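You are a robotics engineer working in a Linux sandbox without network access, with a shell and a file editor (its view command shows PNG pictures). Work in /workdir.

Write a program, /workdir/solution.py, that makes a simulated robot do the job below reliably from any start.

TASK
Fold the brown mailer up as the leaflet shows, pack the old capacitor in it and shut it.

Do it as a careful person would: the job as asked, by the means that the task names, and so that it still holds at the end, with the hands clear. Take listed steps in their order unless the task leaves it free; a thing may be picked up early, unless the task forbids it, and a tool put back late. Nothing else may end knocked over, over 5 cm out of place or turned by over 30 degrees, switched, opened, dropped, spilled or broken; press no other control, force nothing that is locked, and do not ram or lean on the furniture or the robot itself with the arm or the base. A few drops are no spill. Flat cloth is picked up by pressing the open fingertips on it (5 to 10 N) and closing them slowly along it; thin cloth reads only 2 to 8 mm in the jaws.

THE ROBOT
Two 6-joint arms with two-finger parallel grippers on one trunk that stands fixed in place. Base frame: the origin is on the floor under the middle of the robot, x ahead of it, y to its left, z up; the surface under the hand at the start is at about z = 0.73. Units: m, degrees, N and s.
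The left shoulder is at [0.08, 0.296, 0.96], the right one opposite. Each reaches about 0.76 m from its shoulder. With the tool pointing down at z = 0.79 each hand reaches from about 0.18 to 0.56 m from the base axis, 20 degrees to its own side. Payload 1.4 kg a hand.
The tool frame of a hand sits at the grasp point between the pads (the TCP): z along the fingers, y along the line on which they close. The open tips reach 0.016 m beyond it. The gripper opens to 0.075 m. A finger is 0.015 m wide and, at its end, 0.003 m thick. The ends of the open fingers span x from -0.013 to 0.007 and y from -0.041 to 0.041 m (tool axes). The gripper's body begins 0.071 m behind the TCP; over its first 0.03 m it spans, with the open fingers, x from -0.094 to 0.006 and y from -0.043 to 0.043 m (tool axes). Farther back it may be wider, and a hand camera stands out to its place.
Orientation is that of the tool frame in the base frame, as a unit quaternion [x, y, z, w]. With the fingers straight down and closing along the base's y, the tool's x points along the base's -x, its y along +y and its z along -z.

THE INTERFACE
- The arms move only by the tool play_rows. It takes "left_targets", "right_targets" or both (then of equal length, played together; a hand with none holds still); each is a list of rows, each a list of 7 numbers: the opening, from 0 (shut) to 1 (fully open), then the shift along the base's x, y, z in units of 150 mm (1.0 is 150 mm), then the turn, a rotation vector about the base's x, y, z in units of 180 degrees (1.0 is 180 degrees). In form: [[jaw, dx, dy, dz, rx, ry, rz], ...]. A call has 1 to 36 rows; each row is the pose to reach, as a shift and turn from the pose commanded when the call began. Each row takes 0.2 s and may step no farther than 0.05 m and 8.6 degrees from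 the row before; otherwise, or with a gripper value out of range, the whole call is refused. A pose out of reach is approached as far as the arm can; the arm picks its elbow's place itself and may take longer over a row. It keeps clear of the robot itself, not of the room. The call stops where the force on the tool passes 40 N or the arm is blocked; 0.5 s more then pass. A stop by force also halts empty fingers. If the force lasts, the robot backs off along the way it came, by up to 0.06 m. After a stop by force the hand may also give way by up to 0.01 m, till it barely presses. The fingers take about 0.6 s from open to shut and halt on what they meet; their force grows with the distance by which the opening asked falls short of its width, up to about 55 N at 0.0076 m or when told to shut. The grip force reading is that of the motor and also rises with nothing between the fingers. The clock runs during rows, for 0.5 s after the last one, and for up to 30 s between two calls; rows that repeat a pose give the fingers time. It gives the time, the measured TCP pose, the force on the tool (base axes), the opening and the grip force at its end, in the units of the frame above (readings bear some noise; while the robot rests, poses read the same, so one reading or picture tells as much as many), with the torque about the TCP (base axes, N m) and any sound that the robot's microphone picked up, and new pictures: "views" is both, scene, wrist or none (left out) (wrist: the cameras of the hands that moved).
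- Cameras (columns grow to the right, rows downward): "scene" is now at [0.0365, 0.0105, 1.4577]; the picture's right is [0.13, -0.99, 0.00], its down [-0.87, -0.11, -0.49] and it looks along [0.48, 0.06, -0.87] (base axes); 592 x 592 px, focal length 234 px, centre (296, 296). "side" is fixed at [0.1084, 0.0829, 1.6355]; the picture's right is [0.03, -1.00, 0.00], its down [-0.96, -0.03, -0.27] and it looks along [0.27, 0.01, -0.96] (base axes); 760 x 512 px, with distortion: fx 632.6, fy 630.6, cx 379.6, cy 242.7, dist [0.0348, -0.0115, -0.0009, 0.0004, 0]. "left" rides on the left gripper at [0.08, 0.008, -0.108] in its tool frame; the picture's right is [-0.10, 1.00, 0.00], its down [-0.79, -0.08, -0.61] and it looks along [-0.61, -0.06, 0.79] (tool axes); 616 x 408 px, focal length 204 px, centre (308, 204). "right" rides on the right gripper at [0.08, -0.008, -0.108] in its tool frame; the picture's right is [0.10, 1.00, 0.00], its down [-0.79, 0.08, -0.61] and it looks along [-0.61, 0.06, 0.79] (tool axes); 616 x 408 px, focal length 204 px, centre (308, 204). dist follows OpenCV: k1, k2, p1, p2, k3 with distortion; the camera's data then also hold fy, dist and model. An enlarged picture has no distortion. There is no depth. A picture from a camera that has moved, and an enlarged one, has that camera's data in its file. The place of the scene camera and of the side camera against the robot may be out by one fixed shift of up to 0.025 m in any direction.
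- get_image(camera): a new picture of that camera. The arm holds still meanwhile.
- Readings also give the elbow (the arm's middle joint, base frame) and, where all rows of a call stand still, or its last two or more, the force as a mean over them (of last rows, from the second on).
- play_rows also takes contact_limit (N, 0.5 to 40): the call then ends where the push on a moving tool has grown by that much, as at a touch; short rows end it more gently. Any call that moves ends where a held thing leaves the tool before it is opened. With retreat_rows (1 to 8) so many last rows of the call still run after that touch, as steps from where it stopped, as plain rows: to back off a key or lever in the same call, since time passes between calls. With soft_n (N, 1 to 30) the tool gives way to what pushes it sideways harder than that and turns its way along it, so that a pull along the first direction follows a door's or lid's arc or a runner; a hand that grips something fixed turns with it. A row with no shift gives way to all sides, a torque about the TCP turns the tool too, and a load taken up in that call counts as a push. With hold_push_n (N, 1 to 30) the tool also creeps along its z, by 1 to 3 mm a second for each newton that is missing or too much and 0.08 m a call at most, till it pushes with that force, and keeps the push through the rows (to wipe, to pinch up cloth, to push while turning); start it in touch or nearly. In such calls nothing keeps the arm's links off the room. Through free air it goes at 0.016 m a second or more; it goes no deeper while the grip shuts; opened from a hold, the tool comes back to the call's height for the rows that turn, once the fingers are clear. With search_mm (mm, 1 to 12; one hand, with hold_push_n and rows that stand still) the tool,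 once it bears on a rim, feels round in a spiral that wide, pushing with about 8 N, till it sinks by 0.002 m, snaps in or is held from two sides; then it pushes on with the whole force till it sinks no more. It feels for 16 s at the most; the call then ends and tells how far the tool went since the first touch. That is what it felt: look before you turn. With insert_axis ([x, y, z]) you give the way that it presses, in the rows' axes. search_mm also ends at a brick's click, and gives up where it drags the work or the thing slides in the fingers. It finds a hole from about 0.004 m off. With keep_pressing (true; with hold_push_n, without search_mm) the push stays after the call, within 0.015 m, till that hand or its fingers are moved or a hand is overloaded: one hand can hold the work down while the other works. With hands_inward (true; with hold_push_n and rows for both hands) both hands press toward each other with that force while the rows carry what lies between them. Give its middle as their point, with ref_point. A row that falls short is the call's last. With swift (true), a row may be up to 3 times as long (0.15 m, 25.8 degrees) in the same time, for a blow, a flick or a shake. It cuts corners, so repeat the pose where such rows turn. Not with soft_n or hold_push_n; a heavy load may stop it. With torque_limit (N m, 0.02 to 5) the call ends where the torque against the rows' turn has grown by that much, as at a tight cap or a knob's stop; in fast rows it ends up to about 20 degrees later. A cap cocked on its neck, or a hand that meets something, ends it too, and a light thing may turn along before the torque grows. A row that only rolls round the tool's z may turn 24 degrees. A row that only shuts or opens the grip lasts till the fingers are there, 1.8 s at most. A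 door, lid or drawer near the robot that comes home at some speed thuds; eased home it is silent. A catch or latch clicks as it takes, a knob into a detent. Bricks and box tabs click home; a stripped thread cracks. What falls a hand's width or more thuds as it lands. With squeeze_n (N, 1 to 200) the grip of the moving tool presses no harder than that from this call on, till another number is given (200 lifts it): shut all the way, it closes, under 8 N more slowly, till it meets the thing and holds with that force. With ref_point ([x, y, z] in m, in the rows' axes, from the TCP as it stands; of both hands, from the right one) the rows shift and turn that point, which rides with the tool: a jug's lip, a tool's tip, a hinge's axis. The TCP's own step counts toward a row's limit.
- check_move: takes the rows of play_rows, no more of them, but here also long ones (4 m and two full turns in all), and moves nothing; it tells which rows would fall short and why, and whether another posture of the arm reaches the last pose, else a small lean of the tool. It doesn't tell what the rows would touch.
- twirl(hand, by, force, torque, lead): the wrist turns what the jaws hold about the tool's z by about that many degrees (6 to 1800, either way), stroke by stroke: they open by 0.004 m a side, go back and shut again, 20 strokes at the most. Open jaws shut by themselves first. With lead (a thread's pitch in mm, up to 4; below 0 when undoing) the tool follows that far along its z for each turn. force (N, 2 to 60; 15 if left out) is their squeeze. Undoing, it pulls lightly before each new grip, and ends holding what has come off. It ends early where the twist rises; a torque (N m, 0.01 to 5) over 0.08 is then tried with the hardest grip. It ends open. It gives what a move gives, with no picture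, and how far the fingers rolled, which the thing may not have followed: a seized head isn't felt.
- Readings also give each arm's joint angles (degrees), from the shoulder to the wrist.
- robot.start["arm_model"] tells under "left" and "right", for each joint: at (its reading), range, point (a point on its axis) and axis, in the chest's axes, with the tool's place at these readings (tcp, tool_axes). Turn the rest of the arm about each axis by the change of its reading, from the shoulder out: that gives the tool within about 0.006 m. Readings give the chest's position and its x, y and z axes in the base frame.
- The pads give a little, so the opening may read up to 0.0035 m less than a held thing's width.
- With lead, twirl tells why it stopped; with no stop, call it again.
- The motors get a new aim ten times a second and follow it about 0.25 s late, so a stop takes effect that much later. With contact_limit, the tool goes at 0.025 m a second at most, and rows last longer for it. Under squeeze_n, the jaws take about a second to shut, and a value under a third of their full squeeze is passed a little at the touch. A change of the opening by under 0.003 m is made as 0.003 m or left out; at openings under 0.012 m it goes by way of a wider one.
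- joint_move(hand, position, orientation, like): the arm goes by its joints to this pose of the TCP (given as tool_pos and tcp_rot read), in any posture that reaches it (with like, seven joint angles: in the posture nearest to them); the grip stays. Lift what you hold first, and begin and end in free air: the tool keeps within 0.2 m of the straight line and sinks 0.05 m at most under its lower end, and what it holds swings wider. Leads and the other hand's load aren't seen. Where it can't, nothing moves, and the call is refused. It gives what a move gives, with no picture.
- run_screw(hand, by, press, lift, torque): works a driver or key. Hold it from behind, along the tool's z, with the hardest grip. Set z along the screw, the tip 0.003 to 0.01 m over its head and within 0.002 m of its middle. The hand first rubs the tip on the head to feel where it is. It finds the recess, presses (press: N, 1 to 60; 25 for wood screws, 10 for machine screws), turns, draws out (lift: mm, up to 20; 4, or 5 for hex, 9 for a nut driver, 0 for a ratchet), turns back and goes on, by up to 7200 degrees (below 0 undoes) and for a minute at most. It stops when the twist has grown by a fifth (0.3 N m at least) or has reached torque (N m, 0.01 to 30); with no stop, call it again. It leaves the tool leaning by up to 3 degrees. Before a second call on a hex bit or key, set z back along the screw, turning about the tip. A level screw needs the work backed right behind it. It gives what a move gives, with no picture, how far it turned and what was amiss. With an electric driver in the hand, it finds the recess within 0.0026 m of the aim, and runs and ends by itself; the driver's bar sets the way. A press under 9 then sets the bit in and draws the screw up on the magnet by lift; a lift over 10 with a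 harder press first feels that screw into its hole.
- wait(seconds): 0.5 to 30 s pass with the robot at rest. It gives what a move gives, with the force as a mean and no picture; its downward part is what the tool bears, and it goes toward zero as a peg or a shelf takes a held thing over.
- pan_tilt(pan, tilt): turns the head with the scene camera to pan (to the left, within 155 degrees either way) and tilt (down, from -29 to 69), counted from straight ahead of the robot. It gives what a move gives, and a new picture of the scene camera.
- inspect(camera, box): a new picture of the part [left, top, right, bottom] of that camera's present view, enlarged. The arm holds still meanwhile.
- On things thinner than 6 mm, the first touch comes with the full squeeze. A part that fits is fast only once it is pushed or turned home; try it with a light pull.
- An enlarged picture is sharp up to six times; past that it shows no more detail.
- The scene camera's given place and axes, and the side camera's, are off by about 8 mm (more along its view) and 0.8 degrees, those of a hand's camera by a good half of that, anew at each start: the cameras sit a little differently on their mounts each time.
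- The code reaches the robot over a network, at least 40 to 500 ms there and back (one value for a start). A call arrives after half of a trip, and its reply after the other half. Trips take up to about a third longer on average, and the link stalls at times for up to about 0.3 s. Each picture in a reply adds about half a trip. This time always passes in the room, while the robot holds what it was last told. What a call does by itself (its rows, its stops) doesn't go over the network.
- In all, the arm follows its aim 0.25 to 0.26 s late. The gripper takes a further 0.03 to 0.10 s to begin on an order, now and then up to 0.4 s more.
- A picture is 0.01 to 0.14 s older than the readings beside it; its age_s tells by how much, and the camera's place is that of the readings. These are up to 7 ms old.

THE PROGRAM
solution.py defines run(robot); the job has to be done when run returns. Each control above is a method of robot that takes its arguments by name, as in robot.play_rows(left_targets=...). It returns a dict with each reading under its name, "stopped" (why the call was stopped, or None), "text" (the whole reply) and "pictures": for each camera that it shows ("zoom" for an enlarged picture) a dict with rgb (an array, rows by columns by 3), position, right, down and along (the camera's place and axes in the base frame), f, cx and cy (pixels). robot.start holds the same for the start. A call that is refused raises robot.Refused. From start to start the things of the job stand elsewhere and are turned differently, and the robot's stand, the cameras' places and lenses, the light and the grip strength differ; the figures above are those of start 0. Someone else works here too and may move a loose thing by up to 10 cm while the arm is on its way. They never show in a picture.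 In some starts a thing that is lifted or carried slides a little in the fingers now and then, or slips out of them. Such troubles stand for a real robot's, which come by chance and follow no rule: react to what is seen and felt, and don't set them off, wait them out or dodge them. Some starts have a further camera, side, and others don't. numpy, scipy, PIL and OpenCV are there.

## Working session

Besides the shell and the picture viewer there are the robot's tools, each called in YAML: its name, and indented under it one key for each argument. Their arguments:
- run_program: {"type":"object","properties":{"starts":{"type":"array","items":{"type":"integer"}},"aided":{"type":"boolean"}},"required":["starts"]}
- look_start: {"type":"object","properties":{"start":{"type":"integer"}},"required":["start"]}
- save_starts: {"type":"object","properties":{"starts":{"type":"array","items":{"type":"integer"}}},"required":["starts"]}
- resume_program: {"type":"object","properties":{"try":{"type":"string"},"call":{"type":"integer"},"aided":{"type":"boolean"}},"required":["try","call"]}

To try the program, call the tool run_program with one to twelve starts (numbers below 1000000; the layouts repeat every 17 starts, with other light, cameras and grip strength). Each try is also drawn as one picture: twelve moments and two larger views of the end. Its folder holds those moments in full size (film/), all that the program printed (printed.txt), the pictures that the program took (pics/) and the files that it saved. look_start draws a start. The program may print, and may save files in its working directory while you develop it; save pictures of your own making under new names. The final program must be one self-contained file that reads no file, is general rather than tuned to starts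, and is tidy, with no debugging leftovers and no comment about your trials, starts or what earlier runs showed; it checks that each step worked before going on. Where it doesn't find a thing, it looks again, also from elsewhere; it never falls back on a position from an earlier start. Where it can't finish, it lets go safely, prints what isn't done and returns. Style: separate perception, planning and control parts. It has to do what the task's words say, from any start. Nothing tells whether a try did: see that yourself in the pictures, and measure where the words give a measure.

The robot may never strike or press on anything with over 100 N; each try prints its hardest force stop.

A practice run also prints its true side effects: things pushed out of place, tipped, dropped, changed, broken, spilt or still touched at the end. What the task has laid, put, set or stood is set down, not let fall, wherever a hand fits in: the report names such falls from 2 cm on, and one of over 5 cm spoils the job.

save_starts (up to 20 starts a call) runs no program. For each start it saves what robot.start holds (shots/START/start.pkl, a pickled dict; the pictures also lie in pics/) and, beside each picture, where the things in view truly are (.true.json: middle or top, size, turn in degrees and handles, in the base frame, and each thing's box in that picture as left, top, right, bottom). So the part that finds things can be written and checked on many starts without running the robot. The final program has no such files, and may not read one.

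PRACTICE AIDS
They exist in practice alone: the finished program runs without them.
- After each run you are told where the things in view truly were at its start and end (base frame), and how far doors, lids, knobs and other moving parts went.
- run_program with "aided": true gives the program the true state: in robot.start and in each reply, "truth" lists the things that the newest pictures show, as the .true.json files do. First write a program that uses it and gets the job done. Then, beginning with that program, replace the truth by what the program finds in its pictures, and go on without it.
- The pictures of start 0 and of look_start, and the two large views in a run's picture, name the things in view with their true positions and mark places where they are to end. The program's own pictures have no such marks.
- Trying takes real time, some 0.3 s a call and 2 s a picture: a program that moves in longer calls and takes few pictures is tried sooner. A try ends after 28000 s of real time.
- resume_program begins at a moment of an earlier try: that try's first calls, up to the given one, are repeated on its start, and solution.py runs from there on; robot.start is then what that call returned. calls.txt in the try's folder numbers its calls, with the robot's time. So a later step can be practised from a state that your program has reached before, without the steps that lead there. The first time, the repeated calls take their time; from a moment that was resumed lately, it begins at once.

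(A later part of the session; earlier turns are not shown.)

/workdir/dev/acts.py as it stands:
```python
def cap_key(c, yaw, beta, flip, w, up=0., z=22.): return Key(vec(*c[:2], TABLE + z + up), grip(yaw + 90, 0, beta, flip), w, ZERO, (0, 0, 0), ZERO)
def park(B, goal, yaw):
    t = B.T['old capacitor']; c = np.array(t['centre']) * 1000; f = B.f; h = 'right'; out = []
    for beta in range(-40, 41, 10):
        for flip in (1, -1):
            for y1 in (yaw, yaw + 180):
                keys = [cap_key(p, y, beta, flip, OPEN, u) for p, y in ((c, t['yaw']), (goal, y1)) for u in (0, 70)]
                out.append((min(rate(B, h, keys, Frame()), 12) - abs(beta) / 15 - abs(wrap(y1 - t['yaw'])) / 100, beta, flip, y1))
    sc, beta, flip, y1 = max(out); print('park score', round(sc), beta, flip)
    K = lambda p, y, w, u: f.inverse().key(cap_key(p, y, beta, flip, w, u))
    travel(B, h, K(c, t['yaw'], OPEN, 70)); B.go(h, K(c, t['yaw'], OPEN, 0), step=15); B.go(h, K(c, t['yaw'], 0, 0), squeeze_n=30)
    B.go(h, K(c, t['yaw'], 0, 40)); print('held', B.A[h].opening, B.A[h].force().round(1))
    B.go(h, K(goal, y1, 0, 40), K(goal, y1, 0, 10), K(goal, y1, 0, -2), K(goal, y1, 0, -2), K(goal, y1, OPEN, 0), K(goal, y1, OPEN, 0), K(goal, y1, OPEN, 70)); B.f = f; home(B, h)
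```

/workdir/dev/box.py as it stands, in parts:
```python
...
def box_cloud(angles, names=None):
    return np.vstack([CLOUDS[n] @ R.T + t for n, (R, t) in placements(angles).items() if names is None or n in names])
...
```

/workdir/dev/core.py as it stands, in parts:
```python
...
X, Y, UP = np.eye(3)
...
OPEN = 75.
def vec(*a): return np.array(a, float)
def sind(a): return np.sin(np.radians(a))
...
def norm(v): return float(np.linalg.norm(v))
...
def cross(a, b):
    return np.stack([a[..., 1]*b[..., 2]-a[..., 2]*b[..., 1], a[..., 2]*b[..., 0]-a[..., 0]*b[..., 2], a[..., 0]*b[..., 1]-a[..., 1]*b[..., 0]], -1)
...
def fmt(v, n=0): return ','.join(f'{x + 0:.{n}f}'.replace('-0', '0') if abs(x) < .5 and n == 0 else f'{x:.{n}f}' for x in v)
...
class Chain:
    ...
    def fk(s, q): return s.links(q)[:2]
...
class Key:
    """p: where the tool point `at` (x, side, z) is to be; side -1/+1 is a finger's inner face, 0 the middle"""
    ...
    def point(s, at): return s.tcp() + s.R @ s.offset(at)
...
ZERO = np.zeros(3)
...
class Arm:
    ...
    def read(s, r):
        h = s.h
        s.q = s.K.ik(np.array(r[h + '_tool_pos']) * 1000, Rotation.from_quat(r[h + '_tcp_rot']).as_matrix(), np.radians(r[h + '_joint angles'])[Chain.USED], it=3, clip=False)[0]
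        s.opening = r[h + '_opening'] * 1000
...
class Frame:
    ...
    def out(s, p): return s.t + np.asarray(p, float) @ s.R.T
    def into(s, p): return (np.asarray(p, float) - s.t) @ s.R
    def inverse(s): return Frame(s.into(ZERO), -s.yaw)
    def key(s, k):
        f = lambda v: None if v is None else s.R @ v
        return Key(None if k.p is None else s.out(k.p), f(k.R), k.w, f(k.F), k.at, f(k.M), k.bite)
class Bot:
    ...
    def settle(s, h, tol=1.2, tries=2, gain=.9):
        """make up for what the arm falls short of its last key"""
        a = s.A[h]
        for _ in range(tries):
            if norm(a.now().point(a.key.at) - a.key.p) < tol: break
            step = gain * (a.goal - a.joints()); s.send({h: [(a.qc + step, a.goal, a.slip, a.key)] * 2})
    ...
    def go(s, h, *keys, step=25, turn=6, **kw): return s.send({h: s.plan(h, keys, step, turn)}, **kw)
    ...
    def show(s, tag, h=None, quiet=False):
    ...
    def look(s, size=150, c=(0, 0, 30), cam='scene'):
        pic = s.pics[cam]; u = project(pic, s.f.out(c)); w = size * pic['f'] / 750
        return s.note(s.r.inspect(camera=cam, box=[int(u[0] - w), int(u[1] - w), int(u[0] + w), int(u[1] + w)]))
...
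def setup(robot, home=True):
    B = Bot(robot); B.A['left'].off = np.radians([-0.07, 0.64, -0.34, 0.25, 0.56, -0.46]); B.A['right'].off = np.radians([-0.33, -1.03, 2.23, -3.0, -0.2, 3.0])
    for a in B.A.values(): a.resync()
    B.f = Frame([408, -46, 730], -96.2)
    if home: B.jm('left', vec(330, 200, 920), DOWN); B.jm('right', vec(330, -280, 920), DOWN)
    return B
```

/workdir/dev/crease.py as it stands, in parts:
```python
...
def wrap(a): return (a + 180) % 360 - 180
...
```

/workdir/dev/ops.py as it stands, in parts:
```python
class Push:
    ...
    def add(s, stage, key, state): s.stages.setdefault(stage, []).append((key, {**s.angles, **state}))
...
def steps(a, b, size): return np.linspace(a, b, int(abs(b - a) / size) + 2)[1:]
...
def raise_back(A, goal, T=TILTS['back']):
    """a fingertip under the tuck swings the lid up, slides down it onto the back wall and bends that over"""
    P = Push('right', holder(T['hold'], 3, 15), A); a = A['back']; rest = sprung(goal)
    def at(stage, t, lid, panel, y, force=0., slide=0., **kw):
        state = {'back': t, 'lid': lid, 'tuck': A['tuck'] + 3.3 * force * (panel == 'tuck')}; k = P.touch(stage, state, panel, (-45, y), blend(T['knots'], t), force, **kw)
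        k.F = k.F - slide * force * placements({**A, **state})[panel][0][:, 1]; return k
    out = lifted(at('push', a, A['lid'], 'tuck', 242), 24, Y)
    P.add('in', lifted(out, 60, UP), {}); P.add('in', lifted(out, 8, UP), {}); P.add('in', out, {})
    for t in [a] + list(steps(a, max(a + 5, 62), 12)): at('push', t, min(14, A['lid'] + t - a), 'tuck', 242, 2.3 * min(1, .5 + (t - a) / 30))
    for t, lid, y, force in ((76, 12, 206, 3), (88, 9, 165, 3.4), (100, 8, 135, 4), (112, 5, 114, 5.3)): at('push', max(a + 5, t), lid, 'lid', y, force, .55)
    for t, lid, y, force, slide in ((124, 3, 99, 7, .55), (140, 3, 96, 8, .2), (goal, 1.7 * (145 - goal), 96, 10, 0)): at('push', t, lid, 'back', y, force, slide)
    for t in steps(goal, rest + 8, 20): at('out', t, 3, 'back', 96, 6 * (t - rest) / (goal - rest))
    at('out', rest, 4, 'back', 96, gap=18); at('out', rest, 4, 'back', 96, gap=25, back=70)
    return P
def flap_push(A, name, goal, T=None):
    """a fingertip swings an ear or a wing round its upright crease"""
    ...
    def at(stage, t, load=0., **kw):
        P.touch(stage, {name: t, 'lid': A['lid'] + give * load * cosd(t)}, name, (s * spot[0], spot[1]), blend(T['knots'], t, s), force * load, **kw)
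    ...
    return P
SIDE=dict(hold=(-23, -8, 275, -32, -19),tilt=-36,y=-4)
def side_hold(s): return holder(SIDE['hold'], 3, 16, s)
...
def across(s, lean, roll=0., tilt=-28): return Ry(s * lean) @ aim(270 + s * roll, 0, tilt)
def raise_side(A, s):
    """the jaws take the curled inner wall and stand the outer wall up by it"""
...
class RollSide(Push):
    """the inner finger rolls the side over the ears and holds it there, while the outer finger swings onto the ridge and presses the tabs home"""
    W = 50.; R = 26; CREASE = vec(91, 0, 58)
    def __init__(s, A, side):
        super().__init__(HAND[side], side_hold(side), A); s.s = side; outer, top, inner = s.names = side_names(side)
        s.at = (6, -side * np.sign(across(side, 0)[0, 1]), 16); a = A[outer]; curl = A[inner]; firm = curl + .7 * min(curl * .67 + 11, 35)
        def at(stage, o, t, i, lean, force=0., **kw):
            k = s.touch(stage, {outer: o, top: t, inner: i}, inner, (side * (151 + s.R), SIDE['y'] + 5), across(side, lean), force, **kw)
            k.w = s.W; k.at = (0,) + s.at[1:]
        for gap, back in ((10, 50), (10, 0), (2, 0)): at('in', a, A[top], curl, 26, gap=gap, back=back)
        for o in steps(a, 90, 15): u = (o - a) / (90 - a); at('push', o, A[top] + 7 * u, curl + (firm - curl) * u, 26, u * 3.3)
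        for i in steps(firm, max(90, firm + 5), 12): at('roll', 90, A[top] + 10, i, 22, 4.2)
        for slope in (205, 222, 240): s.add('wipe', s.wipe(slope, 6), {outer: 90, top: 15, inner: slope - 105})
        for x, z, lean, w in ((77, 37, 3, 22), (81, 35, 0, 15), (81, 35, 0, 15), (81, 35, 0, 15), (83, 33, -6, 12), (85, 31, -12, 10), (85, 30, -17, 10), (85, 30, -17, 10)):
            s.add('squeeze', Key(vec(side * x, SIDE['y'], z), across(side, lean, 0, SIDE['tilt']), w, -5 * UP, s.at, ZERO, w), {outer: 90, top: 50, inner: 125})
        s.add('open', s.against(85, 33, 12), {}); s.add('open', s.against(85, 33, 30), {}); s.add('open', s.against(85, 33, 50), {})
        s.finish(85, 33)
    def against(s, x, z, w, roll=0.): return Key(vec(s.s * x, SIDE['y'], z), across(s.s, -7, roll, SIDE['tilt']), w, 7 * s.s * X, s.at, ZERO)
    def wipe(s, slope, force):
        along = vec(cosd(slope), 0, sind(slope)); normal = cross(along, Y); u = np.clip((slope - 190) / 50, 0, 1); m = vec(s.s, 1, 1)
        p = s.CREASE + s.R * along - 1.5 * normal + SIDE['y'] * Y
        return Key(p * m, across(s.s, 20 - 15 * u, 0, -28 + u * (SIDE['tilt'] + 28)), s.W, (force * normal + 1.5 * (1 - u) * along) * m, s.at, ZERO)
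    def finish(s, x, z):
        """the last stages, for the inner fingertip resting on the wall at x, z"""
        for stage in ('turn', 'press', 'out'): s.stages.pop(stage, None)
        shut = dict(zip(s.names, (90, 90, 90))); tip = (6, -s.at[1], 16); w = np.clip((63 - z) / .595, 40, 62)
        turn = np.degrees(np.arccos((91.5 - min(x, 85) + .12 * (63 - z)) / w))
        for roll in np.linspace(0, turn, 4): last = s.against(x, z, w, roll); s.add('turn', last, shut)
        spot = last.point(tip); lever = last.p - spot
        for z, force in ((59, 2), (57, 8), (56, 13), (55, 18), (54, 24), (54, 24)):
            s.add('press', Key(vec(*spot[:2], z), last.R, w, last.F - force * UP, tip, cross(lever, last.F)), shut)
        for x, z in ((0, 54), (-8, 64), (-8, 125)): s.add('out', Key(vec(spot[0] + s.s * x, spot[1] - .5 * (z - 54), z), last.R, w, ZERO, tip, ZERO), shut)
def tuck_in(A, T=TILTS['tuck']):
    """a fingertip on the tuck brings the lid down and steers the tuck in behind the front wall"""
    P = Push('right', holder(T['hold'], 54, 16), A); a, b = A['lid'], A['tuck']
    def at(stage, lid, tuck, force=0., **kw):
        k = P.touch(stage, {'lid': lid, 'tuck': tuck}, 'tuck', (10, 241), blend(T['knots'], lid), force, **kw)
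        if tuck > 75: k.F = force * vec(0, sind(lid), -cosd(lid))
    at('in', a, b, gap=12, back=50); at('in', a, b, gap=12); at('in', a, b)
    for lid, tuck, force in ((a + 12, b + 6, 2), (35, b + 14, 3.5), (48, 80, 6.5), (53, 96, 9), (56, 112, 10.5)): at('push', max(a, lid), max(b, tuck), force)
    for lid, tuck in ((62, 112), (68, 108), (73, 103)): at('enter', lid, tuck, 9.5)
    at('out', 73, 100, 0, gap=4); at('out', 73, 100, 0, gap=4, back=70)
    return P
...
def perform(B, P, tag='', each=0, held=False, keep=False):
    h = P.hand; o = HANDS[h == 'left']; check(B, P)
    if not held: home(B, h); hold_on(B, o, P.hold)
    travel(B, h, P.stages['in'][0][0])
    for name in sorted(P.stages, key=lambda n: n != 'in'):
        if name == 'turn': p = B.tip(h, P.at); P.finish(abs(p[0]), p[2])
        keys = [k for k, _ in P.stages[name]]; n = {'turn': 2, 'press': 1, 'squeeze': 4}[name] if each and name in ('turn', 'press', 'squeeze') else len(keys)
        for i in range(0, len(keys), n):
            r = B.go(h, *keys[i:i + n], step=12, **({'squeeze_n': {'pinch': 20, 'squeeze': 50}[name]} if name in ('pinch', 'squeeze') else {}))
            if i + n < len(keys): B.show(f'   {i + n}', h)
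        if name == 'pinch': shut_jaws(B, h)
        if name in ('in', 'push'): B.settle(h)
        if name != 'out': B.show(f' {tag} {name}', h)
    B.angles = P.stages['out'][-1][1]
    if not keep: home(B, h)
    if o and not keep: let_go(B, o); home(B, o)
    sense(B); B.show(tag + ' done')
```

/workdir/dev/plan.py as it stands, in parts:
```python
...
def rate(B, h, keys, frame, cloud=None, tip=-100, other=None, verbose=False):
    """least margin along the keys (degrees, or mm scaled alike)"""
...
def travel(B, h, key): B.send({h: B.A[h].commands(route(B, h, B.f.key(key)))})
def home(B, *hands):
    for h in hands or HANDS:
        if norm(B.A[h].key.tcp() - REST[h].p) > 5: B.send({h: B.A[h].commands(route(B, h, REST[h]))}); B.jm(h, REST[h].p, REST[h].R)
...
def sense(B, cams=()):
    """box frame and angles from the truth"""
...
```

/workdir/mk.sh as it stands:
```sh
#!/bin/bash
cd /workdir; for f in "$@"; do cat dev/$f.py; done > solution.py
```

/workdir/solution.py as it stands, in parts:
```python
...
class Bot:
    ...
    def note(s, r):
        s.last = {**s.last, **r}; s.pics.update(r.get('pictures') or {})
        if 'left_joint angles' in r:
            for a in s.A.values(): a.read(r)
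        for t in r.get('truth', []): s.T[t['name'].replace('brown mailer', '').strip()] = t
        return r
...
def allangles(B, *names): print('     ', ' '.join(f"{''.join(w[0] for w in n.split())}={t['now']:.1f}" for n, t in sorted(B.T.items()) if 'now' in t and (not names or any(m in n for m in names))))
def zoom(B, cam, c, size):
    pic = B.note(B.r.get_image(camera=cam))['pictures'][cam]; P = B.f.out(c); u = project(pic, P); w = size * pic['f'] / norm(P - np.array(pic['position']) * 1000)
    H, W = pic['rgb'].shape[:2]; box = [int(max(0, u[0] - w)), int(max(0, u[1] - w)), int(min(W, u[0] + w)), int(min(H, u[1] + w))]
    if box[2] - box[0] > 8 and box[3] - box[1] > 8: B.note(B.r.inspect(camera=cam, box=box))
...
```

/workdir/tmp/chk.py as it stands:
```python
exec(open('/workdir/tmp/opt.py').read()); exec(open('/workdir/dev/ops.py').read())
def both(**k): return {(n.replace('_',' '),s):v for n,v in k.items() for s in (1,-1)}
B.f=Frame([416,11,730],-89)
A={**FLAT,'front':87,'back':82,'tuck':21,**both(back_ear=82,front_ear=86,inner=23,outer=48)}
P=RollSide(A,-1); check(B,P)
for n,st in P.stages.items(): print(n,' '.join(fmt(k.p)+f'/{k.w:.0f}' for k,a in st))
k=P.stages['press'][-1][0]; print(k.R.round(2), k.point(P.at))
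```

View /workdir/tmp/a.png

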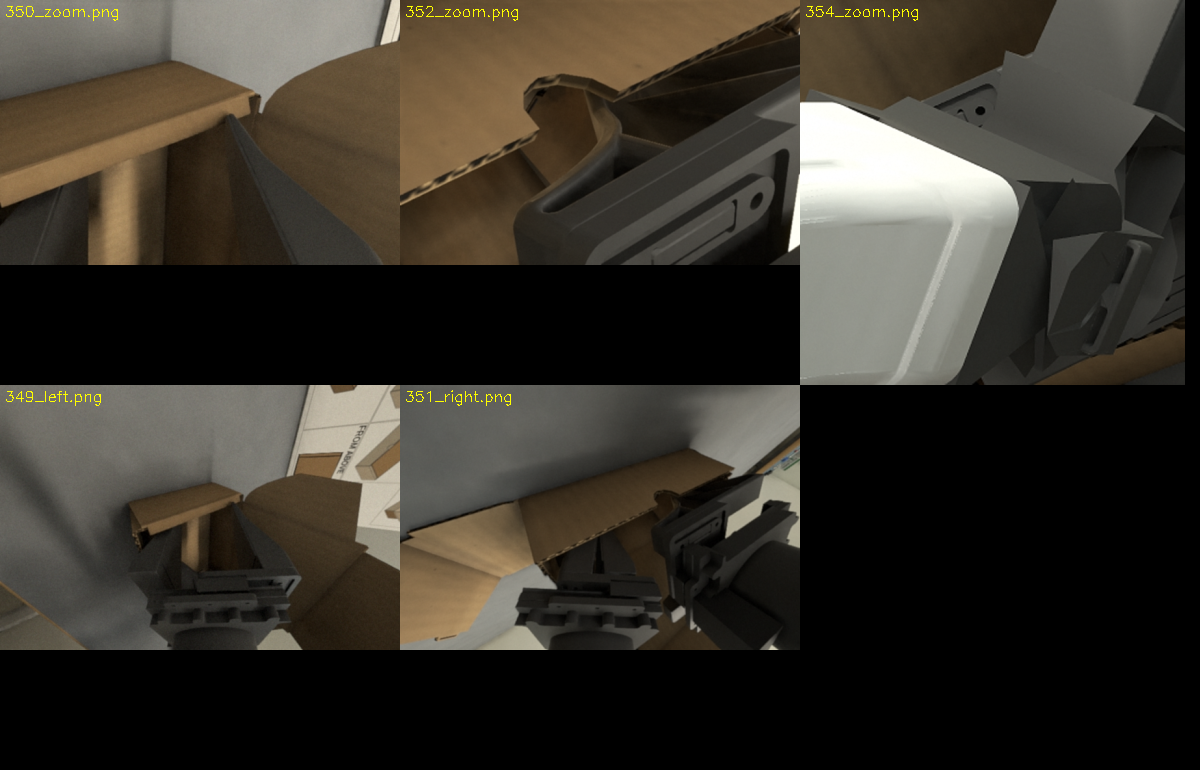

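```bash
cd /workdir && python3 - <<'P'
s=open('dev/ops.py').read()
s=s.replace("SIDE=dict(hold=(-23, -8, 275, -32, -19),tilt=-36,y=-4)","SIDE=dict(hold=(-23, -8, 275, -32, -19),tilt=-30,y=-11)")
s=s.replace("W = 50.; R = 26;","W = 50.; R = 25;")
a=s.index("        s.add('open', s.against(85, 33, 12)"); b=s.index("    def wipe(s")
s=s[:a]+'''        for w in (12, 20, 35, 50): s.add('open', s.against(85, 37, w, -16), {})
        s.finish(85, 35)
    def against(s, x, z, w, lean, roll=0.): return Key(vec(s.s * x, SIDE['y'], z), across(s.s, lean, roll, SIDE['tilt']), w, vec(7 * s.s, 0, 1), s.at, ZERO)
'''+s[b:]
a=s.index("        shut = dict(zip(s.names"); b=s.index("def tuck_in")
s=s[:a]+'''        shut = dict(zip(s.names, (90, 90, 90))); tip = (6, -s.at[1], 16); w = np.clip((63 - z) / sind(-SIDE['tilt']), 44, 64)
        turn = np.degrees(np.arccos((91.5 - min(x, 85) + .1 * (63 - z)) / w))
        for u in (0, .33, .67, 1): last = s.against(x, z, w, -12 + 6 * u, turn * u); s.add('turn', last, shut)
        spot = last.point(tip); lever = last.p - spot
        for z, side, force in ((59, 7, 2), (57, 5, 10), (55, 3, 20), (54, 2.5, 23), (54, 2, 26), (54, 3, 29), (54, 1.5, 31), (54, 4, 32)):
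            F = side * s.s * X; s.add('press', Key(vec(*spot[:2], z), last.R, w, F - force * UP, tip, cross(lever, F)), shut)
        for x, z in ((0, 54), (-8, 64), (-8, 125)): s.add('out', Key(vec(spot[0] + s.s * x, spot[1] - .5 * (z - 54), z), last.R, w, ZERO, tip, ZERO), shut)
'''+s[b:]
s=s.replace("n = {'turn': 2, 'press': 1, 'squeeze': 4}[name] if each and name in ('turn', 'press', 'squeeze') else len(keys)","n = 1 if name == 'press' else each if each and name not in ('in', 'out') else len(keys)")
s=s.replace("            if i + n < len(keys): B.show(f'   {i + n}', h)\n","            if i + n < len(keys): B.show(f'   {i + n}', h, quiet=True)\n            if name == 'press' and 'click' in r['text']: break\n")
s=s.replace("if name != 'out': B.show(f' {tag} {name}', h)","if name not in ('in', 'out'): B.show(f' {tag} {name}', h)")
open('dev/ops.py','w').write(s)
s=open('dev/acts.py').read()
s+='''def pack(B):
    t = B.T['old capacitor']; c = np.array(t['centre']) * 1000; f = B.f; h = 'right'; out = []; goal = f.out(vec(0, -6, 0)); cloud = f.out(box_cloud(B.angles))
    for beta in range(-40, 41, 10):
        for flip in (1, -1):
            for y1 in (f.yaw, f.yaw + 180):
                keys = [cap_key(p, y, beta, flip, 64, u) for p, y in ((c, t['yaw']), (goal, y1)) for u in (3, 75)]
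                out.append((min(rate(B, h, keys, Frame(), cloud), 12) - abs(beta) / 15 - abs(wrap(y1 - t['yaw'])) / 100, beta, flip, y1))
    sc, beta, flip, y1 = max(out); print('pack score', round(sc), beta, flip)
    def K(p, y, w, u, F=0):
        k = cap_key(p, y, beta, flip, w, u); k.F = F * UP; return f.inverse().key(k)
    travel(B, h, K(c, t['yaw'], OPEN, 70)); B.go(h, K(c, t['yaw'], OPEN, 0), step=15); B.go(h, K(c, t['yaw'], 0, 0), squeeze_n=30)
    B.go(h, K(c, t['yaw'], 0, 75, 3)); print('held', B.A[h].opening, B.A[h].force().round(1))
    front = f.out(vec(60, -25, 0)); B.go(h, K(front, y1, 0, 75, 3), K(goal, y1, 0, 70, 3)); B.settle(h); B.show('over', h)
    B.go(h, K(goal, y1, 0, 12, 3), K(goal, y1, 0, 2, 2), K(goal, y1, 0, 1, -1), step=10); B.show('down', h)
    B.go(h, K(goal, y1, 64, 3), K(goal, y1, 64, 3), K(goal, y1, 64, 3), K(goal, y1, 64, 75), step=15); home(B, h); sense(B); B.show('packed')
    t = B.T['old capacitor']; print('cap', fmt(B.f.into(np.array(t['centre']) * 1000)), wrap(t['yaw'] - B.f.yaw))
'''
open('dev/acts.py','w').write(s)
P
cat > dev/e1.py <<'E'
def run(robot):
    B=setup(robot); B.angles.update(back=83,tuck=21)
    for s in (-1,1):
        perform(B,raise_side(B.angles,s),'raise',keep=True)
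        perform(B,RollSide(B.angles,s),'roll',0,True)
    B.look(170); pack(B); B.look(170)
    for s in (1,-1): perform(B,flap_push(B.angles,('wing',s),152),'wing',3)
    B.look(170)
E
python3 tmp/chk.py | head -1; ./mk.sh core box plan crease push acts ops dbg e1
```

```text
   check {'in': '35,96,4,203', 'push': '40,111,10,133', 'roll': '43,98,18,117', 'wipe': '38,85,12,97', 'squeeze': '31,79,5,45', 'open': '31,86,9,51', 'turn': '31,90,7,13', 'press': '2,92,4,11', 'out': '42,92,4,9'} hold 5
```

resume_program:
  try: "049_start12"
  call: 262
  aided: true

```text
start 12: the program crashed; ended at 731 s after 82 calls; force stops 0; side effects: return box right inner is still touched; return box left inner is still touched; picture: runs/057_start12/film.png
truly, at the start (base frame, m): brown mailer middle [0.408, -0.046, 0.731], turned -96.0 degrees; old capacitor middle [0.505, -0.298, 0.746], turned -76.0 degrees; brown mailer inside top [0.412, -0.046, 0.733], turned -96.0 degrees; brown mailer left front ear middle [0.343, 0.076, 0.731], turned to -0.0 degrees (shut 90.0, open 0.0); brown mailer left outer wall middle [0.421, 0.073, 0.731], turned to -0.0 degrees (shut 90.0, open 0.0); brown mailer front wall middle [0.329, -0.037, 0.731], turned to 0.0 degrees (shut 90.0, open 0.0); brown mailer left wall top middle [0.424, 0.101, 0.731], turned to 0.0 degrees (shut 90.0, open 0.0); brown mailer left inner wall middle [0.427, 0.129, 0.731], turned to 0.0 degrees (shut 90.0, open 0.0); brown mailer left back ear middle [0.498, 0.059, 0.731], turned to 0.0 degrees (shut 90.0, open 0.0); brown mailer right inner wall middle [0.389, -0.221, 0.731], turned to 0.0 degrees (shut 90.0, open 0.0); brown mailer right front ear middle [0.318, -0.15, 0.731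], turned to -0.0 degrees (shut 90.0, open 0.0); brown mailer right wall top middle [0.392, -0.193, 0.731], turned to 0.0 degrees (shut 90.0, open 0.0); brown mailer back wall middle [0.487, -0.054, 0.731], turned to -0.0 degrees (shut 90.0, open 0.0); brown mailer right outer wall middle [0.395, -0.164, 0.731], turned to -0.0 degrees (shut 90.0, open 0.0); brown mailer right back ear middle [0.473, -0.167, 0.731], turned to 0.0 degrees (shut 90.0, open 0.0); brown mailer left lid wing middle [0.577, 0.037, 0.731], turned to 0.0 degrees (shut 90.0, open 0.0)
truly, at the end (base frame, m): brown mailer middle [0.422, 0.008, 0.731], turned -82.0 degrees; old capacitor middle [0.33, -0.373, 0.746], turned 0.0 degrees; brown mailer inside top [0.426, 0.008, 0.733], turned -82.0 degrees; brown mailer right wall top middle [0.434, -0.083, 0.785], turned to 55.9 degrees (shut 90.0, open 0.0); brown mailer right inner wall middle [0.433, -0.072, 0.763], turned to 105.6 degrees (shut 90.0, open 0.0); brown mailer right outer wall middle [0.434, -0.085, 0.757], turned to 88.8 degrees (shut 90.0, open 0.0); brown mailer right front ear middle [0.402, -0.086, 0.757], turned to 89.3 degrees (shut 90.0, open 0.0); brown mailer right back ear middle [0.468, -0.077, 0.759], turned to 89.2 degrees (shut 90.0, open 0.0); brown mailer front wall middle [0.367, 0.0, 0.757], turned to 86.3 degrees (shut 90.0, open 0.0); brown mailer left front ear middle [0.377, 0.094, 0.757], turned to 85.0 degrees (shut 90.0, open 0.0); brown mailer back wall middle [0.479, 0.015, 0.757], turned to 81.9 degrees (shut 90.0, open 0.0); brown mailer left back ear middle [0.443, 0.105, 0.759], turned to 81.2 degrees (shut 90.0, open 0.0); brown mailer left inner wall middle [0.407, 0.115, 0.781], turned to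 79.4 degrees (shut 90.0, open 0.0); brown mailer left outer wall middle [0.407, 0.119, 0.749], turned to 42.4 degrees (shut 90.0, open 0.0); brown mailer right lid wing middle [0.504, -0.082, 0.835], turned to 1.4 degrees (shut 90.0, open 0.0); brown mailer left wall top middle [0.404, 0.138, 0.769], turned to 39.7 degrees (shut 90.0, open 0.0)
truly, parts that move: brown mailer left front ear turns from 90 (shut) to 0 (open) degrees: -0 at the start, -0 to 90.8 on the way, 85 at the end; brown mailer left outer wall turns from 90 (shut) to 0 (open) degrees: -0 at the start, -0 to 90.6 on the way, 42.4 at the end; brown mailer front wall turns from 90 (shut) to 0 (open) degrees: 0 at the start, 0 to 86.5 on the way, 86.3 at the end; brown mailer left wall top turns from 90 (shut) to 0 (open) degrees: 0 at the start, -0.9 to 76.6 on the way, 39.7 at the end; brown mailer left inner wall turns from 90 (shut) to 0 (open) degrees: 0 at the start, 0 to 126.4 on the way, 79.4 at the end; brown mailer left back ear turns from 90 (shut) to 0 (open) degrees: 0 at the start, 0 to 92 on the way, 81.2 at the end; brown mailer right inner wall turns from 90 (shut) to 0 (open) degrees: 0 at the start, 0 to 127.4 on the way, 105.6 at the end; brown mailer right front ear turns from 90 (shut) to 0 (open) degrees: -0 at the start, -0 to 90.1 on the way, 89.3 at the end
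sh': '26,101,2,75', 'out': '30,141,2,95'} hold -12
 raise pinch p 161,-10,24 e -1,-2,-1 F -1,1,-2 w 2 | bw=85 fw=86 lbe=88 liw=90 low=57 lwt=31 l=-3 riw=49 row=3 rwt=10 @686
 raise push p 87,-7,84 e 1,1,0 F -3,-1,0 w 2 | lbe=92 lfe=88 low=59 rbe=90 rfe=90 riw=5 row=90 rwt=4 box -2,-1,3 y-0 t1 @692
raise done | rbe=83 rfe=87 riw=28 rwt=8 @696
   check {'in': '38,102,7,195', 'push': '43,107,15,127', 'roll': '42,94,18,115', 'wipe': '38,85,11,97', 'squeeze': '29,79,5,45', 'open': '29,86,1,51', 'turn': '29,90,7,13', 'press': '0,92,4,11', 'out': '42,92,4,9'} hold -10
 roll push p 71,-9,70 e 0,-3,-4 F 0,0,0 w 50 | rbe=90 rfe=90 riw=50 rwt=14 @709
 roll roll p 72,-7,53 e 7,-1,-4 F -1,1,-7 w 51 | riw=95 row=87 rwt=20 @711
 roll wipe p 78,-11,45 e 1,0,8 F 4,2,-9 w 51 | riw=116 row=84 rwt=18 @712
 roll squeeze p 87,-11,40 e 2,0,10 F 0,1,-5 w 11 | riw=126 row=91 rwt=48 @715
 roll open p 84,-11,33 e -1,0,-4 F 7,0,0 w 51 | rwt=41 @717
 roll turn p 77,6,39 e -7,17,6 F 7,-5,10 w 60 | lfe=86 liw=96 lwt=26 rwt=45 box -5,8,4 y5 t1 @721
   1 p 92,55,71 e 1,15,12 F 5,-6,4 w 60 | rwt=47 box -5,8,4 y5 t1 @722
   2 p 90,50,60 e -1,10,3 F 4,-4,-7 w 61 | lbe=90 riw=123 rwt=52 box -4,7,1 y5 t0 @723
   3 p 90,49,61 e -2,9,6 F 2,-2,-19 w 61 | liw=94 lwt=28 riw=106 rwt=71 box -4,7,1 y5 t0 @725
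  NOTE ['stopped in row 1 (right hand): the arm was blocked (hand on something ']
Traceback (most recent call last):
  File "solution.py", line 720, in run
    perform(B,RollSide(B.angles,s),'roll',0,True)
    ~~~~~~~^^^^^^^^^^^^^^^^^^^^^^^^^^^^^^^^^^^^^^
  File "solution.py", line 683, in perform
    r = B.go(h, *keys[i:i + n], step=12, **({'squeeze_n': {'pinch': 20, 'squeeze': 50}[name]} if name in ('pinch', 'squeeze') else {}))
  File "solution.py", line 181, in go
    def go(s, h, *keys, step=25, turn=6, **kw): return s.send({h: s.plan(h, keys, step, turn)}, **kw)
                                                       ~~~~~~^^^^^^^^^^^^^^^^^^^^^^^^^^^^^^^^^^^^^^^^
  File "solution.py", line 701, in send
    try: return _send(B, C, **kw)
                ~~~~~^^^^^^^^^^^^
  File "solution.py", line 171, in send
    raise Failed(r['stopped'])
<run_path>.Failed: stopped in row 1 (right hand): the arm was blocked (hand on something outside); the commanded pose is now the measured one
```

```bash
cd /workdir && head -26 runs/057_start12/printed.txt | cut -c1-150 | grep -v check
```

```text
unseen ['front wall', 'back wall', 'lid']
 raise pinch p -165,-9,21 e 1,-1,-1 F 1,1,-2 w 2 | bw=83 fw=80 lbe=81 lfe=85 liw=42 low=5 lwt=8 rbe=83 rfe=87 riw=40 rwt=8 tf=21 @608
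 raise push p -89,-11,79 e -3,-3,-5 F 4,-1,4 w 2 | bw=81 lbe=91 lfe=91 liw=11 low=91 lwt=-1 @614
raise done | lbe=81 lfe=85 liw=18 low=48 @619
 roll push p -78,-8,81 e 3,-2,-1 F 1,1,-3 w 50 | lbe=90 lfe=90 liw=34 low=90 lwt=6 @628
 roll roll p -70,-6,59 e -3,0,-2 F 2,2,-9 w 50 | liw=86 low=87 lwt=13 @630
 roll wipe p -74,-11,49 e 3,0,12 F -3,4,-13 w 50 | lfe=88 liw=112 low=83 lwt=10 @632
 roll squeeze p -84,-13,43 e 1,-2,13 F 0,3,-9 w 11 | lfe=90 liw=126 low=91 lwt=42 @635
 roll open p -79,-11,34 e 6,0,-3 F -8,0,1 w 51 | lwt=35 @637
 roll turn p -80,-11,37 e 0,0,3 F -7,1,-2 w 59 | lwt=39 @640
   1 p -90,36,60 e 1,-2,1 F -7,0,-2 w 59 | fw=81 lwt=41 @641
   2 p -90,36,59 e 2,-2,2 F -5,1,-11 w 59 | liw=123 lwt=46 @643
   3 p -91,37,58 e 1,-1,3 F -3,1,-22 w 60 | liw=100 low=89 lwt=70 @644
   4 p -92,36,54 e -1,-2,0 F -3,1,-25 w 60 | liw=96 lwt=74 @645
   5 p -92,37,55 e 0,-1,1 F -2,1,-28 w 60 | liw=94 lwt=76 @646
 roll press p -91,38,57 e 1,1,3 F -4,1,-33 w 60 | bw=82 @649
roll done | lbe=81 lfe=85 liw=72 low=52 lwt=44 @666
 raise pinch p 161,-10,24 e -1,-2,-1 F -1,1,-2 w 2 | bw=85 fw=86 lbe=88 liw=90 low=57 lwt=31 l=-3 riw=49 row=3 rwt=10 @686
 raise push p 87,-7,84 e 1,1,0 F -3,-1,0 w 2 | lbe=92 lfe=88 low=59 rbe=90 rfe=90 riw=5 row=90 rwt=4 box -2,-1,3 y-0 t1 @692
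raise done | rbe=83 rfe=87 riw=28 rwt=8 @696
 roll push p 71,-9,70 e 0,-3,-4 F 0,0,0 w 50 | rbe=90 rfe=90 riw=50 rwt=14 @709
 roll roll p 72,-7,53 e 7,-1,-4 F -1,1,-7 w 51 | riw=95 row=87 rwt=20 @711
```

```bash
cd /workdir
cat > tmp/t9.py <<'E'
exec(open('/workdir/tmp/opt.py').read())
for run,h,ts in (('056_start12','left',(645,657)),('057_start12','left',(643,650)),('057_start12','right',(720,740))):
    S=pickle.load(open(f'/workdir/runs/{run}/states.pkl','rb'))
    for t in sorted(S):
        if ts[0]<=t<=ts[1]:
            qc,goal,slip,k,jaw,off=S[t]['A'][h]; K=B.A[h].K
            print(run,h,t,fmt(np.degrees(qc+off-goal)),'| lead',round(norm(K.fk(qc+off)[0]-K.fk(goal)[0])),'F',fmt(k['F']),'q',fmt(np.degrees(goal)))
E
python3 tmp/t9.py; tail -3 runs/057_start12/calls.txt
```

```text
056_start12 left 646.3 -2,9,7,17,-13,3 | lead 172 F 0,7,-24 q 45,38,113,6,119,-42
056_start12 left 650.5 -1,9,6,12,-16,3 | lead 156 F 0,3,-24 q 45,38,113,6,119,-42
056_start12 left 652.1 -1,10,6,14,-20,4 | lead 183 F 0,3,-29 q 45,38,113,6,119,-42
056_start12 left 653.7 -2,11,8,21,-15,3 | lead 206 F 0,9,-29 q 45,38,113,6,119,-42
056_start12 left 655.4 -1,11,7,16,-23,5 | lead 199 F 0,3,-32 q 45,38,113,6,119,-42
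057_start12 left 644.2 -1,7,5,9,-13,2 | lead 127 F 0,3,-20 q 43,38,107,16,115,-36
057_start12 left 645.4 0,8,5,9,-16,3 | lead 141 F 0,2,-23 q 43,38,107,15,115,-36
057_start12 left 646.4 0,9,6,10,-18,3 | lead 155 F 0,2,-26 q 43,38,107,15,115,-36
057_start12 left 647.4 -1,10,7,12,-20,4 | lead 173 F 0,3,-29 q 43,38,107,15,115,-36
057_start12 left 648.4 0,11,7,11,-22,4 | lead 178 F 0,1,-31 q 43,38,107,15,115,-36
057_start12 left 649.4 -1,11,7,14,-21,4 | lead 191 F 0,4,-32 q 43,38,107,15,115,-36
057_start12 right 721.0 -2,1,2,7,6,-2 | lead 54 F 0,-7,1 q 45,39,104,18,114,-42
057_start12 right 722.0 -2,2,3,8,4,-2 | lead 63 F 0,-7,-2 q 45,40,104,17,114,-42
057_start12 right 723.4 -1,5,4,8,-4,0 | lead 88 F 0,-5,-10 q 45,40,104,17,114,-42
057_start12 right 724.8 -1,8,5,10,-13,2 | lead 135 F 0,-3,-20 q 45,41,104,16,114,-42
057_start12 right 725.9 0,9,6,10,-16,3 | lead 149 F 0,-2,-23 q 45,41,104,16,114,-42
057_start12 right 726.9 0,10,6,11,-19,3 | lead 164 F 0,-2,-26 q 45,41,104,16,114,-42
057_start12 right 727.9 -1,11,7,13,-20,3 | lead 183 F 0,-3,-29 q 45,41,104,16,114,-42
057_start12 right 728.9 0,11,7,12,-23,4 | lead 189 F 0,-1,-31 q 45,41,104,16,114,-42
057_start12 right 730.5 0,0,0,0,0,0 | lead 0 F 0,0,0 q 45,41,105,13,116,-43
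342 727.9 s play_rows
343 728.9 s play_rows
344 730.5 s play_rows
```

```bash
cd /workdir && for r in 045 047 049; do echo == $r; sed -n '/^def run(robot)/,$p' runs/${r}_start12/solution.py; done; cut -c1-140 runs/045_start12/printed.txt | grep -v check | head -50; sed -n '1,8p' runs/049_start12/printed.txt | cut -c1-140
```

```text
== 045
def run(robot):
    B=setup(robot)
    park(B,vec(330,-370),0)
    for s in (1,-1): stroke(B,INNER[s])
    carry(B,Frame([410,50,730],-150))
    for goal in (140,140,140,165,165):
        if B.angles['front']<83: stroke(B,FRONT,goal)
    stroke(B,TUCK)
    perform(B,raise_back(B.angles,154),'back',3); need(B.angles['back']>70,'back')
    carry(B,Frame([420,0,730],-90)); need(abs(B.f.yaw+90)<8,'carry')
    B.look(200)
== 047
def run(robot):
    global WATCH
    B=setup(robot); B.show('start'); WATCH=1
    carry(B,Frame([420,0,730],-90)); need(abs(B.f.yaw+90)<8,'carry'); WATCH=0
    for e in ('back ear','front ear'):
        for s in (1,-1): perform(B,flap_push(B.angles,(e,s),152),e,4 if s==1 else 0)
    B.look(200)
== 049
def run(robot):
    B=setup(robot); B.angles.update(back=66,tuck=21); B.show('start')
    perform(B,nudge_back(B.angles),'nudge'); B.look(170)
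    for s in (-1,1):
        perform(B,roll_side(B.angles,s),'side',2); B.look(170)
park score 11 0 1
held 51.8 [ 0.1 -0.6  4.1]
stroke ('top', 1) 0->0 right [148.   0.] -10 1 score 11
rest | riw=22 | box [-0. -0.  2.] -96.0 t0 @44
stroke ('top', -1) 0->0 left [-148.    0.] 30 -1 score 10
rest | liw=24 | box [-0. -0.  2.] -96.0 t0 @70
stroke ('top', 1) 22->0 right [148.   0.] -20 1 score 11
rest | riw=40 | box [0. 0. 2.] -96.0 t0 @97
carry ('top', 1) right [148.   0.] 0 1 score 12
carried [ 4. -4.  0.] 0 | rwt=8 | box [0. 0. 2.] -150.0 t0 @117
stroke front 0->140 right [ 45. -54.] 20 -1 score 7
rest | fw=24 | box [-0. -0.  2.] -150.0 t0 @143
stroke front 24->140 right [ 45. -54.] 20 -1 score 8
rest | fw=44 | box [-0. -0.  2.] -150.0 t0 @164
stroke front 44->140 right [ 45. -54.] 20 -1 score 11
rest | fw=70 | box [-0. -0.  1.] -150.0 t0 @184
stroke front 70->165 right [ 45. -54.] 20 -1 score 11
rest | fw=81 lfe=-19 rfe=-19 | box [-0.  0.  2.] -150.0 t0 @203
stroke front 81->165 right [ 45. -54.] 20 -1 score 11
rest | fw=87 lfe=-34 rfe=-34 | box [-0.  0.  1.] -150.0 t0 @221
stroke tuck 0->0 right [ 25.  209.8] -20 1 score 9
rest | tf=21 | box [-0.  0.  2.] -150.0 t0 @244
 back in p [-44.3 270.3   5.9] err [ 0.7 -0.3 -1.9] w 0.0 F [0.3 0.3 0.6] |  | box [-0.  0.  2.] -150.0 t0 @262
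   3 ff [ 0.  -1.4  1.3] p [-47.  231.5  70. ] err [-2.   0.6  4.9] w 0.0 F [-0.2 -2.  -0. ] | bw=10 l=10 tf=30 | box [-0.  0.  3.] -150.0 t
   6 ff [ 0.  -2.3  0.3] p [-44.1 156.7 153.1] err [ 0.9 -6.1  0.5] w 0.0 F [ 1.  -1.6 -0.4] | bw=43 l=14 | box [ 0. -1.  2.] -150.0 t0 @268
   9 ff [ 0.  -3.1 -1.5] p [-39.1  66.3 153.4] err [  5.9 -10.6   1.7] w 0.0 F [-0.4 -2.  -2.1] | bw=80 l=11 tf=22 | box [ 0. -1.  2.] -150.
   12 ff [ 0.  -3.4 -5. ] p [-35.3  24.9  48.5] err [  9.7 -10.4 -10.6] w 0.0 F [-0.6 -2.  -4. ] | bw=126 l=3 | box [ 0. -1.  2.] -150.0 t0 
 back push p [-33.1  12.9  32.1] err [11.9 -4.8  9.2] w 0.0 F [-12.8 -12.8 -24.7] | bw=150 lbe=-29 rbe=-29 | box [ 0. -1.  1.] -150.0 t0 @27
back done | bw=82 lbe=-14 rbe=-14 | box [-0. -0.  2.] -150.0 t0 @293
carry front right [ 45. -54.] 20 -1 score 11
carried [-10.  14.   0.] 1 | bw=76 l=0 | box [0. 0. 1.] -89.0 t0 @315
unseen ['back wall', 'lid', 'tuck flap']
start | fw=87 lbe=81 lfe=85 liw=23 rbe=83 rfe=87 riw=40 rwt=8 @550
   check {'in': '1,124,11,197', 'push': '7,129,2,156', 'out': '12,144,6,165'} hold -2
 nudge in p 108,127,89 e 0,-1,-2 F -1,0,-1 | bw=67 fw=80 tf=21 @567
 nudge push p 109,50,113 e 1,0,0 F -1,-2,-1 | bw=93 l=6 rlw=7 @570
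nudge done | bw=83 l=1 rlw=2 @584
   check {'push': '37,59,7,91', 'in': '38,59,21,238', 'roll': '40,84,15,71', 'squeeze': '40,62,-3,48', 'out': '47,64,11,57'} hold 11
 side in p -218,-6,6 e 0,-1,-2 F 1,0,-1 |  @599
```

```bash
cd /workdir && grep -n "for t, lid, y, force" runs/045_start12/solution.py | cut -c1-220; grep " 24[0-9]\.[0-9] s" runs/045_start12/calls.txt; python3 - <<'P'
s=open('dev/ops.py').read()
old=s[s.index("    for t, lid, y, force, slide in ((124"):s.index("    for t in steps(goal, rest + 8, 20)")]
s=s.replace(old,"""    for t, y, force, slide in ((124, 99, 7, .55), (140, 97, 9, .2)): at('push', t, 3, 'back', y, force, slide)
    for t, force in ((152, 12), (160, 16), (goal, 20), (goal, 24)): at('crease', t, min(3, 152 - t), 'back', 97, force)
""")
s=s.replace("at('out', t, 3, 'back', 96, 6 * (t - rest) / (goal - rest))","at('out', t, 3, 'back', 97, 7 * (t - rest) / (goal - rest))")
s=s.replace("n = 1 if name == 'press' else","n = 1 if name in ('press', 'crease') else")
s=s.replace("W = 50.; R = 25;","W = 50.; R = 30;")
s=s.replace("        for i in range(0, len(keys), n):\n","        for i in range(0, len(keys), n):\n            if name == 'out' and globals().get('SNAP'): SNAP(B)\n")
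open('dev/ops.py','w').write(s)
P
cat > dev/e1.py <<'E'
def run(robot):
    global SNAP
    B=setup(robot); B.show('start')
    def SNAP(B): zoom(B,'scene',(0,0,20),170); zoom(B,'left',(0,0,20),150); B.note(B.r.get_image(camera='right')); allangles(B)
    perform(B,raise_back(B.angles,166),'back')
E
./mk.sh core box plan crease push acts ops dbg e1
```

```text
550:    for t, lid, y, force in ((76, 12, 206, 3), (88, 9, 165, 3.4), (100, 8, 135, 4), (112, 5, 114, 5.3)): at('push', max(a + 5, t), lid, 'lid', y, force, .55)
551:    for t, lid, y, force, slide in ((124, 3, 99, 7, .55), (140, 3, 96, 8, .2), (goal, 1.7 * (145 - goal), 96, 10, 0)): at('push', t, lid, 'back', y, force, slide)
105 241.5 s play_rows
106 243.1 s play_rows
107 244.4 s wait
108 244.7 s get_image
109 247.3 s play_rows
110 248.3 s joint_move
```

resume_program:
  try: "045_start12"
  call: 108
  aided: true

```text
start 12: the program ran to its end; ended at 298 s after 31 calls; force stops 0; side effects: none; picture: runs/058_start12/film.png
truly, at the start (base frame, m): brown mailer middle [0.408, -0.046, 0.731], turned -96.0 degrees; old capacitor middle [0.505, -0.298, 0.746], turned -76.0 degrees; brown mailer inside top [0.412, -0.046, 0.733], turned -96.0 degrees; brown mailer left front ear middle [0.343, 0.076, 0.731], turned to -0.0 degrees (shut 90.0, open 0.0); brown mailer left outer wall middle [0.421, 0.073, 0.731], turned to -0.0 degrees (shut 90.0, open 0.0); brown mailer front wall middle [0.329, -0.037, 0.731], turned to 0.0 degrees (shut 90.0, open 0.0); brown mailer left wall top middle [0.424, 0.101, 0.731], turned to 0.0 degrees (shut 90.0, open 0.0); brown mailer left inner wall middle [0.427, 0.129, 0.731], turned to 0.0 degrees (shut 90.0, open 0.0); brown mailer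 left back ear middle [0.498, 0.059, 0.731], turned to 0.0 degrees (shut 90.0, open 0.0); brown mailer right inner wall middle [0.389, -0.221, 0.731], turned to 0.0 degrees (shut 90.0, open 0.0); brown mailer right front ear middle [0.318, -0.15, 0.731], turned to -0.0 degrees (shut 90.0, open 0.0); brown mailer right wall top middle [0.392, -0.193, 0.731], turned to 0.0 degrees (shut 90.0, open 0.0); brown mailer back wall middle [0.487, -0.054, 0.731], turned to -0.0 degrees (shut 90.0, open 0.0); brown mailer right outer wall middle [0.395, -0.164, 0.731], turned to -0.0 degrees (shut 90.0, open 0.0); brown mailer right back ear middle [0.473, -0.167, 0.731], turned to 0.0 degrees (shut 90.0, open 0.0); brown mailer left lid wing middle [0.577, 0.037, 0.731], turned to 0.0 degrees (shut 90.0, open 0.0)
truly, at the end (base frame, m): brown mailer middle [0.414, 0.046, 0.732], turned -150.0 degrees; old capacitor middle [0.33, -0.373, 0.746], turned 0.0 degrees; brown mailer inside top [0.416, 0.042, 0.733], turned -150.0 degrees; brown mailer right lid wing middle [0.349, -0.042, 0.836], turned to 0.0 degrees (shut 90.0, open 0.0); brown mailer front wall middle [0.385, 0.096, 0.756], turned to 79.2 degrees (shut 90.0, open 0.0); brown mailer left front ear middle [0.474, 0.162, 0.753], turned to -33.6 degrees (shut 90.0, open 0.0); brown mailer tuck flap middle [0.428, 0.021, 0.906], turned to 22.0 degrees (shut 90.0, open 0.0); brown mailer right back ear middle [0.354, -0.066, 0.757], turned to -40.4 degrees (shut 90.0, open 0.0); brown mailer right front ear middle [0.284, 0.053, 0.753], turned to -33.6 degrees (shut 90.0, open 0.0); brown mailer right inner wall middle [0.269, -0.038, 0.751], turned to 39.9 degrees (shut 90.0, open 0.0); brown mailer lid middle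 [0.436, 0.008, 0.834], turned to -0.5 degrees (shut 90.0, open 0.0); brown mailer left lid wing middle [0.523, 0.058, 0.836], turned to 0.0 degrees (shut 90.0, open 0.0); brown mailer right wall top middle [0.286, -0.028, 0.732], turned to 7.7 degrees (shut 90.0, open 0.0); brown mailer left outer wall middle [0.517, 0.105, 0.732], turned to -0.0 degrees (shut 90.0, open 0.0); brown mailer right outer wall middle [0.311, -0.014, 0.731], turned to -0.0 degrees (shut 90.0, open 0.0); brown mailer left wall top middle [0.542, 0.119, 0.732], turned to 0.4 degrees (shut 90.0, open 0.0)
truly, parts that move: brown mailer left front ear turns from 90 (shut) to 0 (open) degrees: -0 at the start, -70.6 to -0 on the way, -33.6 at the end; brown mailer left outer wall turns from 90 (shut) to 0 (open) degrees: -0 at the start, -0.1 to -0 on the way, -0 at the end; brown mailer front wall turns from 90 (shut) to 0 (open) degrees: 0 at the start, 0 to 159.2 on the way, 79.2 at the end; brown mailer left wall top turns from 90 (shut) to 0 (open) degrees: 0 at the start, 0 to 12.8 on the way, 0.4 at the end; brown mailer left inner wall turns from 90 (shut) to 0 (open) degrees: 0 at the start, -0.1 to 50.5 on the way, 23 at the end; brown mailer left back ear turns from 90 (shut) to 0 (open) degrees: 0 at the start, -77.2 to 0 on the way, -40.4 at the end; brown mailer right inner wall turns from 90 (shut) to 0 (open) degrees: 0 at the start, 0 to 80 on the way, 39.9 at the end; brown mailer right front ear turns from 90 (shut) to 0 (open) degrees: -0 at the start, -70.6 to -0 on the way, -33.6 at the end
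unseen ['back wall', 'left back ear', 'left lid wing']
start | fw=87 lfe=-34 liw=23 rfe=-34 riw=40 rwt=8 tf=21 @249
   check {'push': '14,27,8,110', 'in': '13,27,21,319', 'crease': '9,35,21,102', 'out': '16,46,19,106'} hold 1
 back push p -33,16,33 e 12,-8,1 F -8,-7,-16 | bw=146 lbe=-20 l=2 rbe=-20 @274
   1 p -35,15,32 e 10,-2,8 F -4,-9,-15 | bw=148 lbe=-27 rbe=-27 @275
   2 p -35,13,33 e 10,-1,14 F -4,-9,-21 | bw=151 lbe=-34 rbe=-34 @276
   3 p -34,11,29 e 11,-2,14 F -4,-9,-25 | bw=155 lbe=-48 l=-1 rbe=-48 @278
 back crease p -32,9,23 e 13,-4,7 F -3,-9,-28 | bw=160 fw=79 lbe=-66 l=-7 rbe=-66 @279
      bw=162.2 fw=79.2 lbe=-77.2 lfe=-33.6 liw=23.0 llw=0.0 low=-0.0 lwt=0.4 l=-10.5 rbe=-77.2 rfe=-33.6 riw=39.9 rlw=0.0 row=-0.0 rwt=7.7 tf=22.1
back done | bw=96 lbe=-40 l=-0 rbe=-40 @297
```

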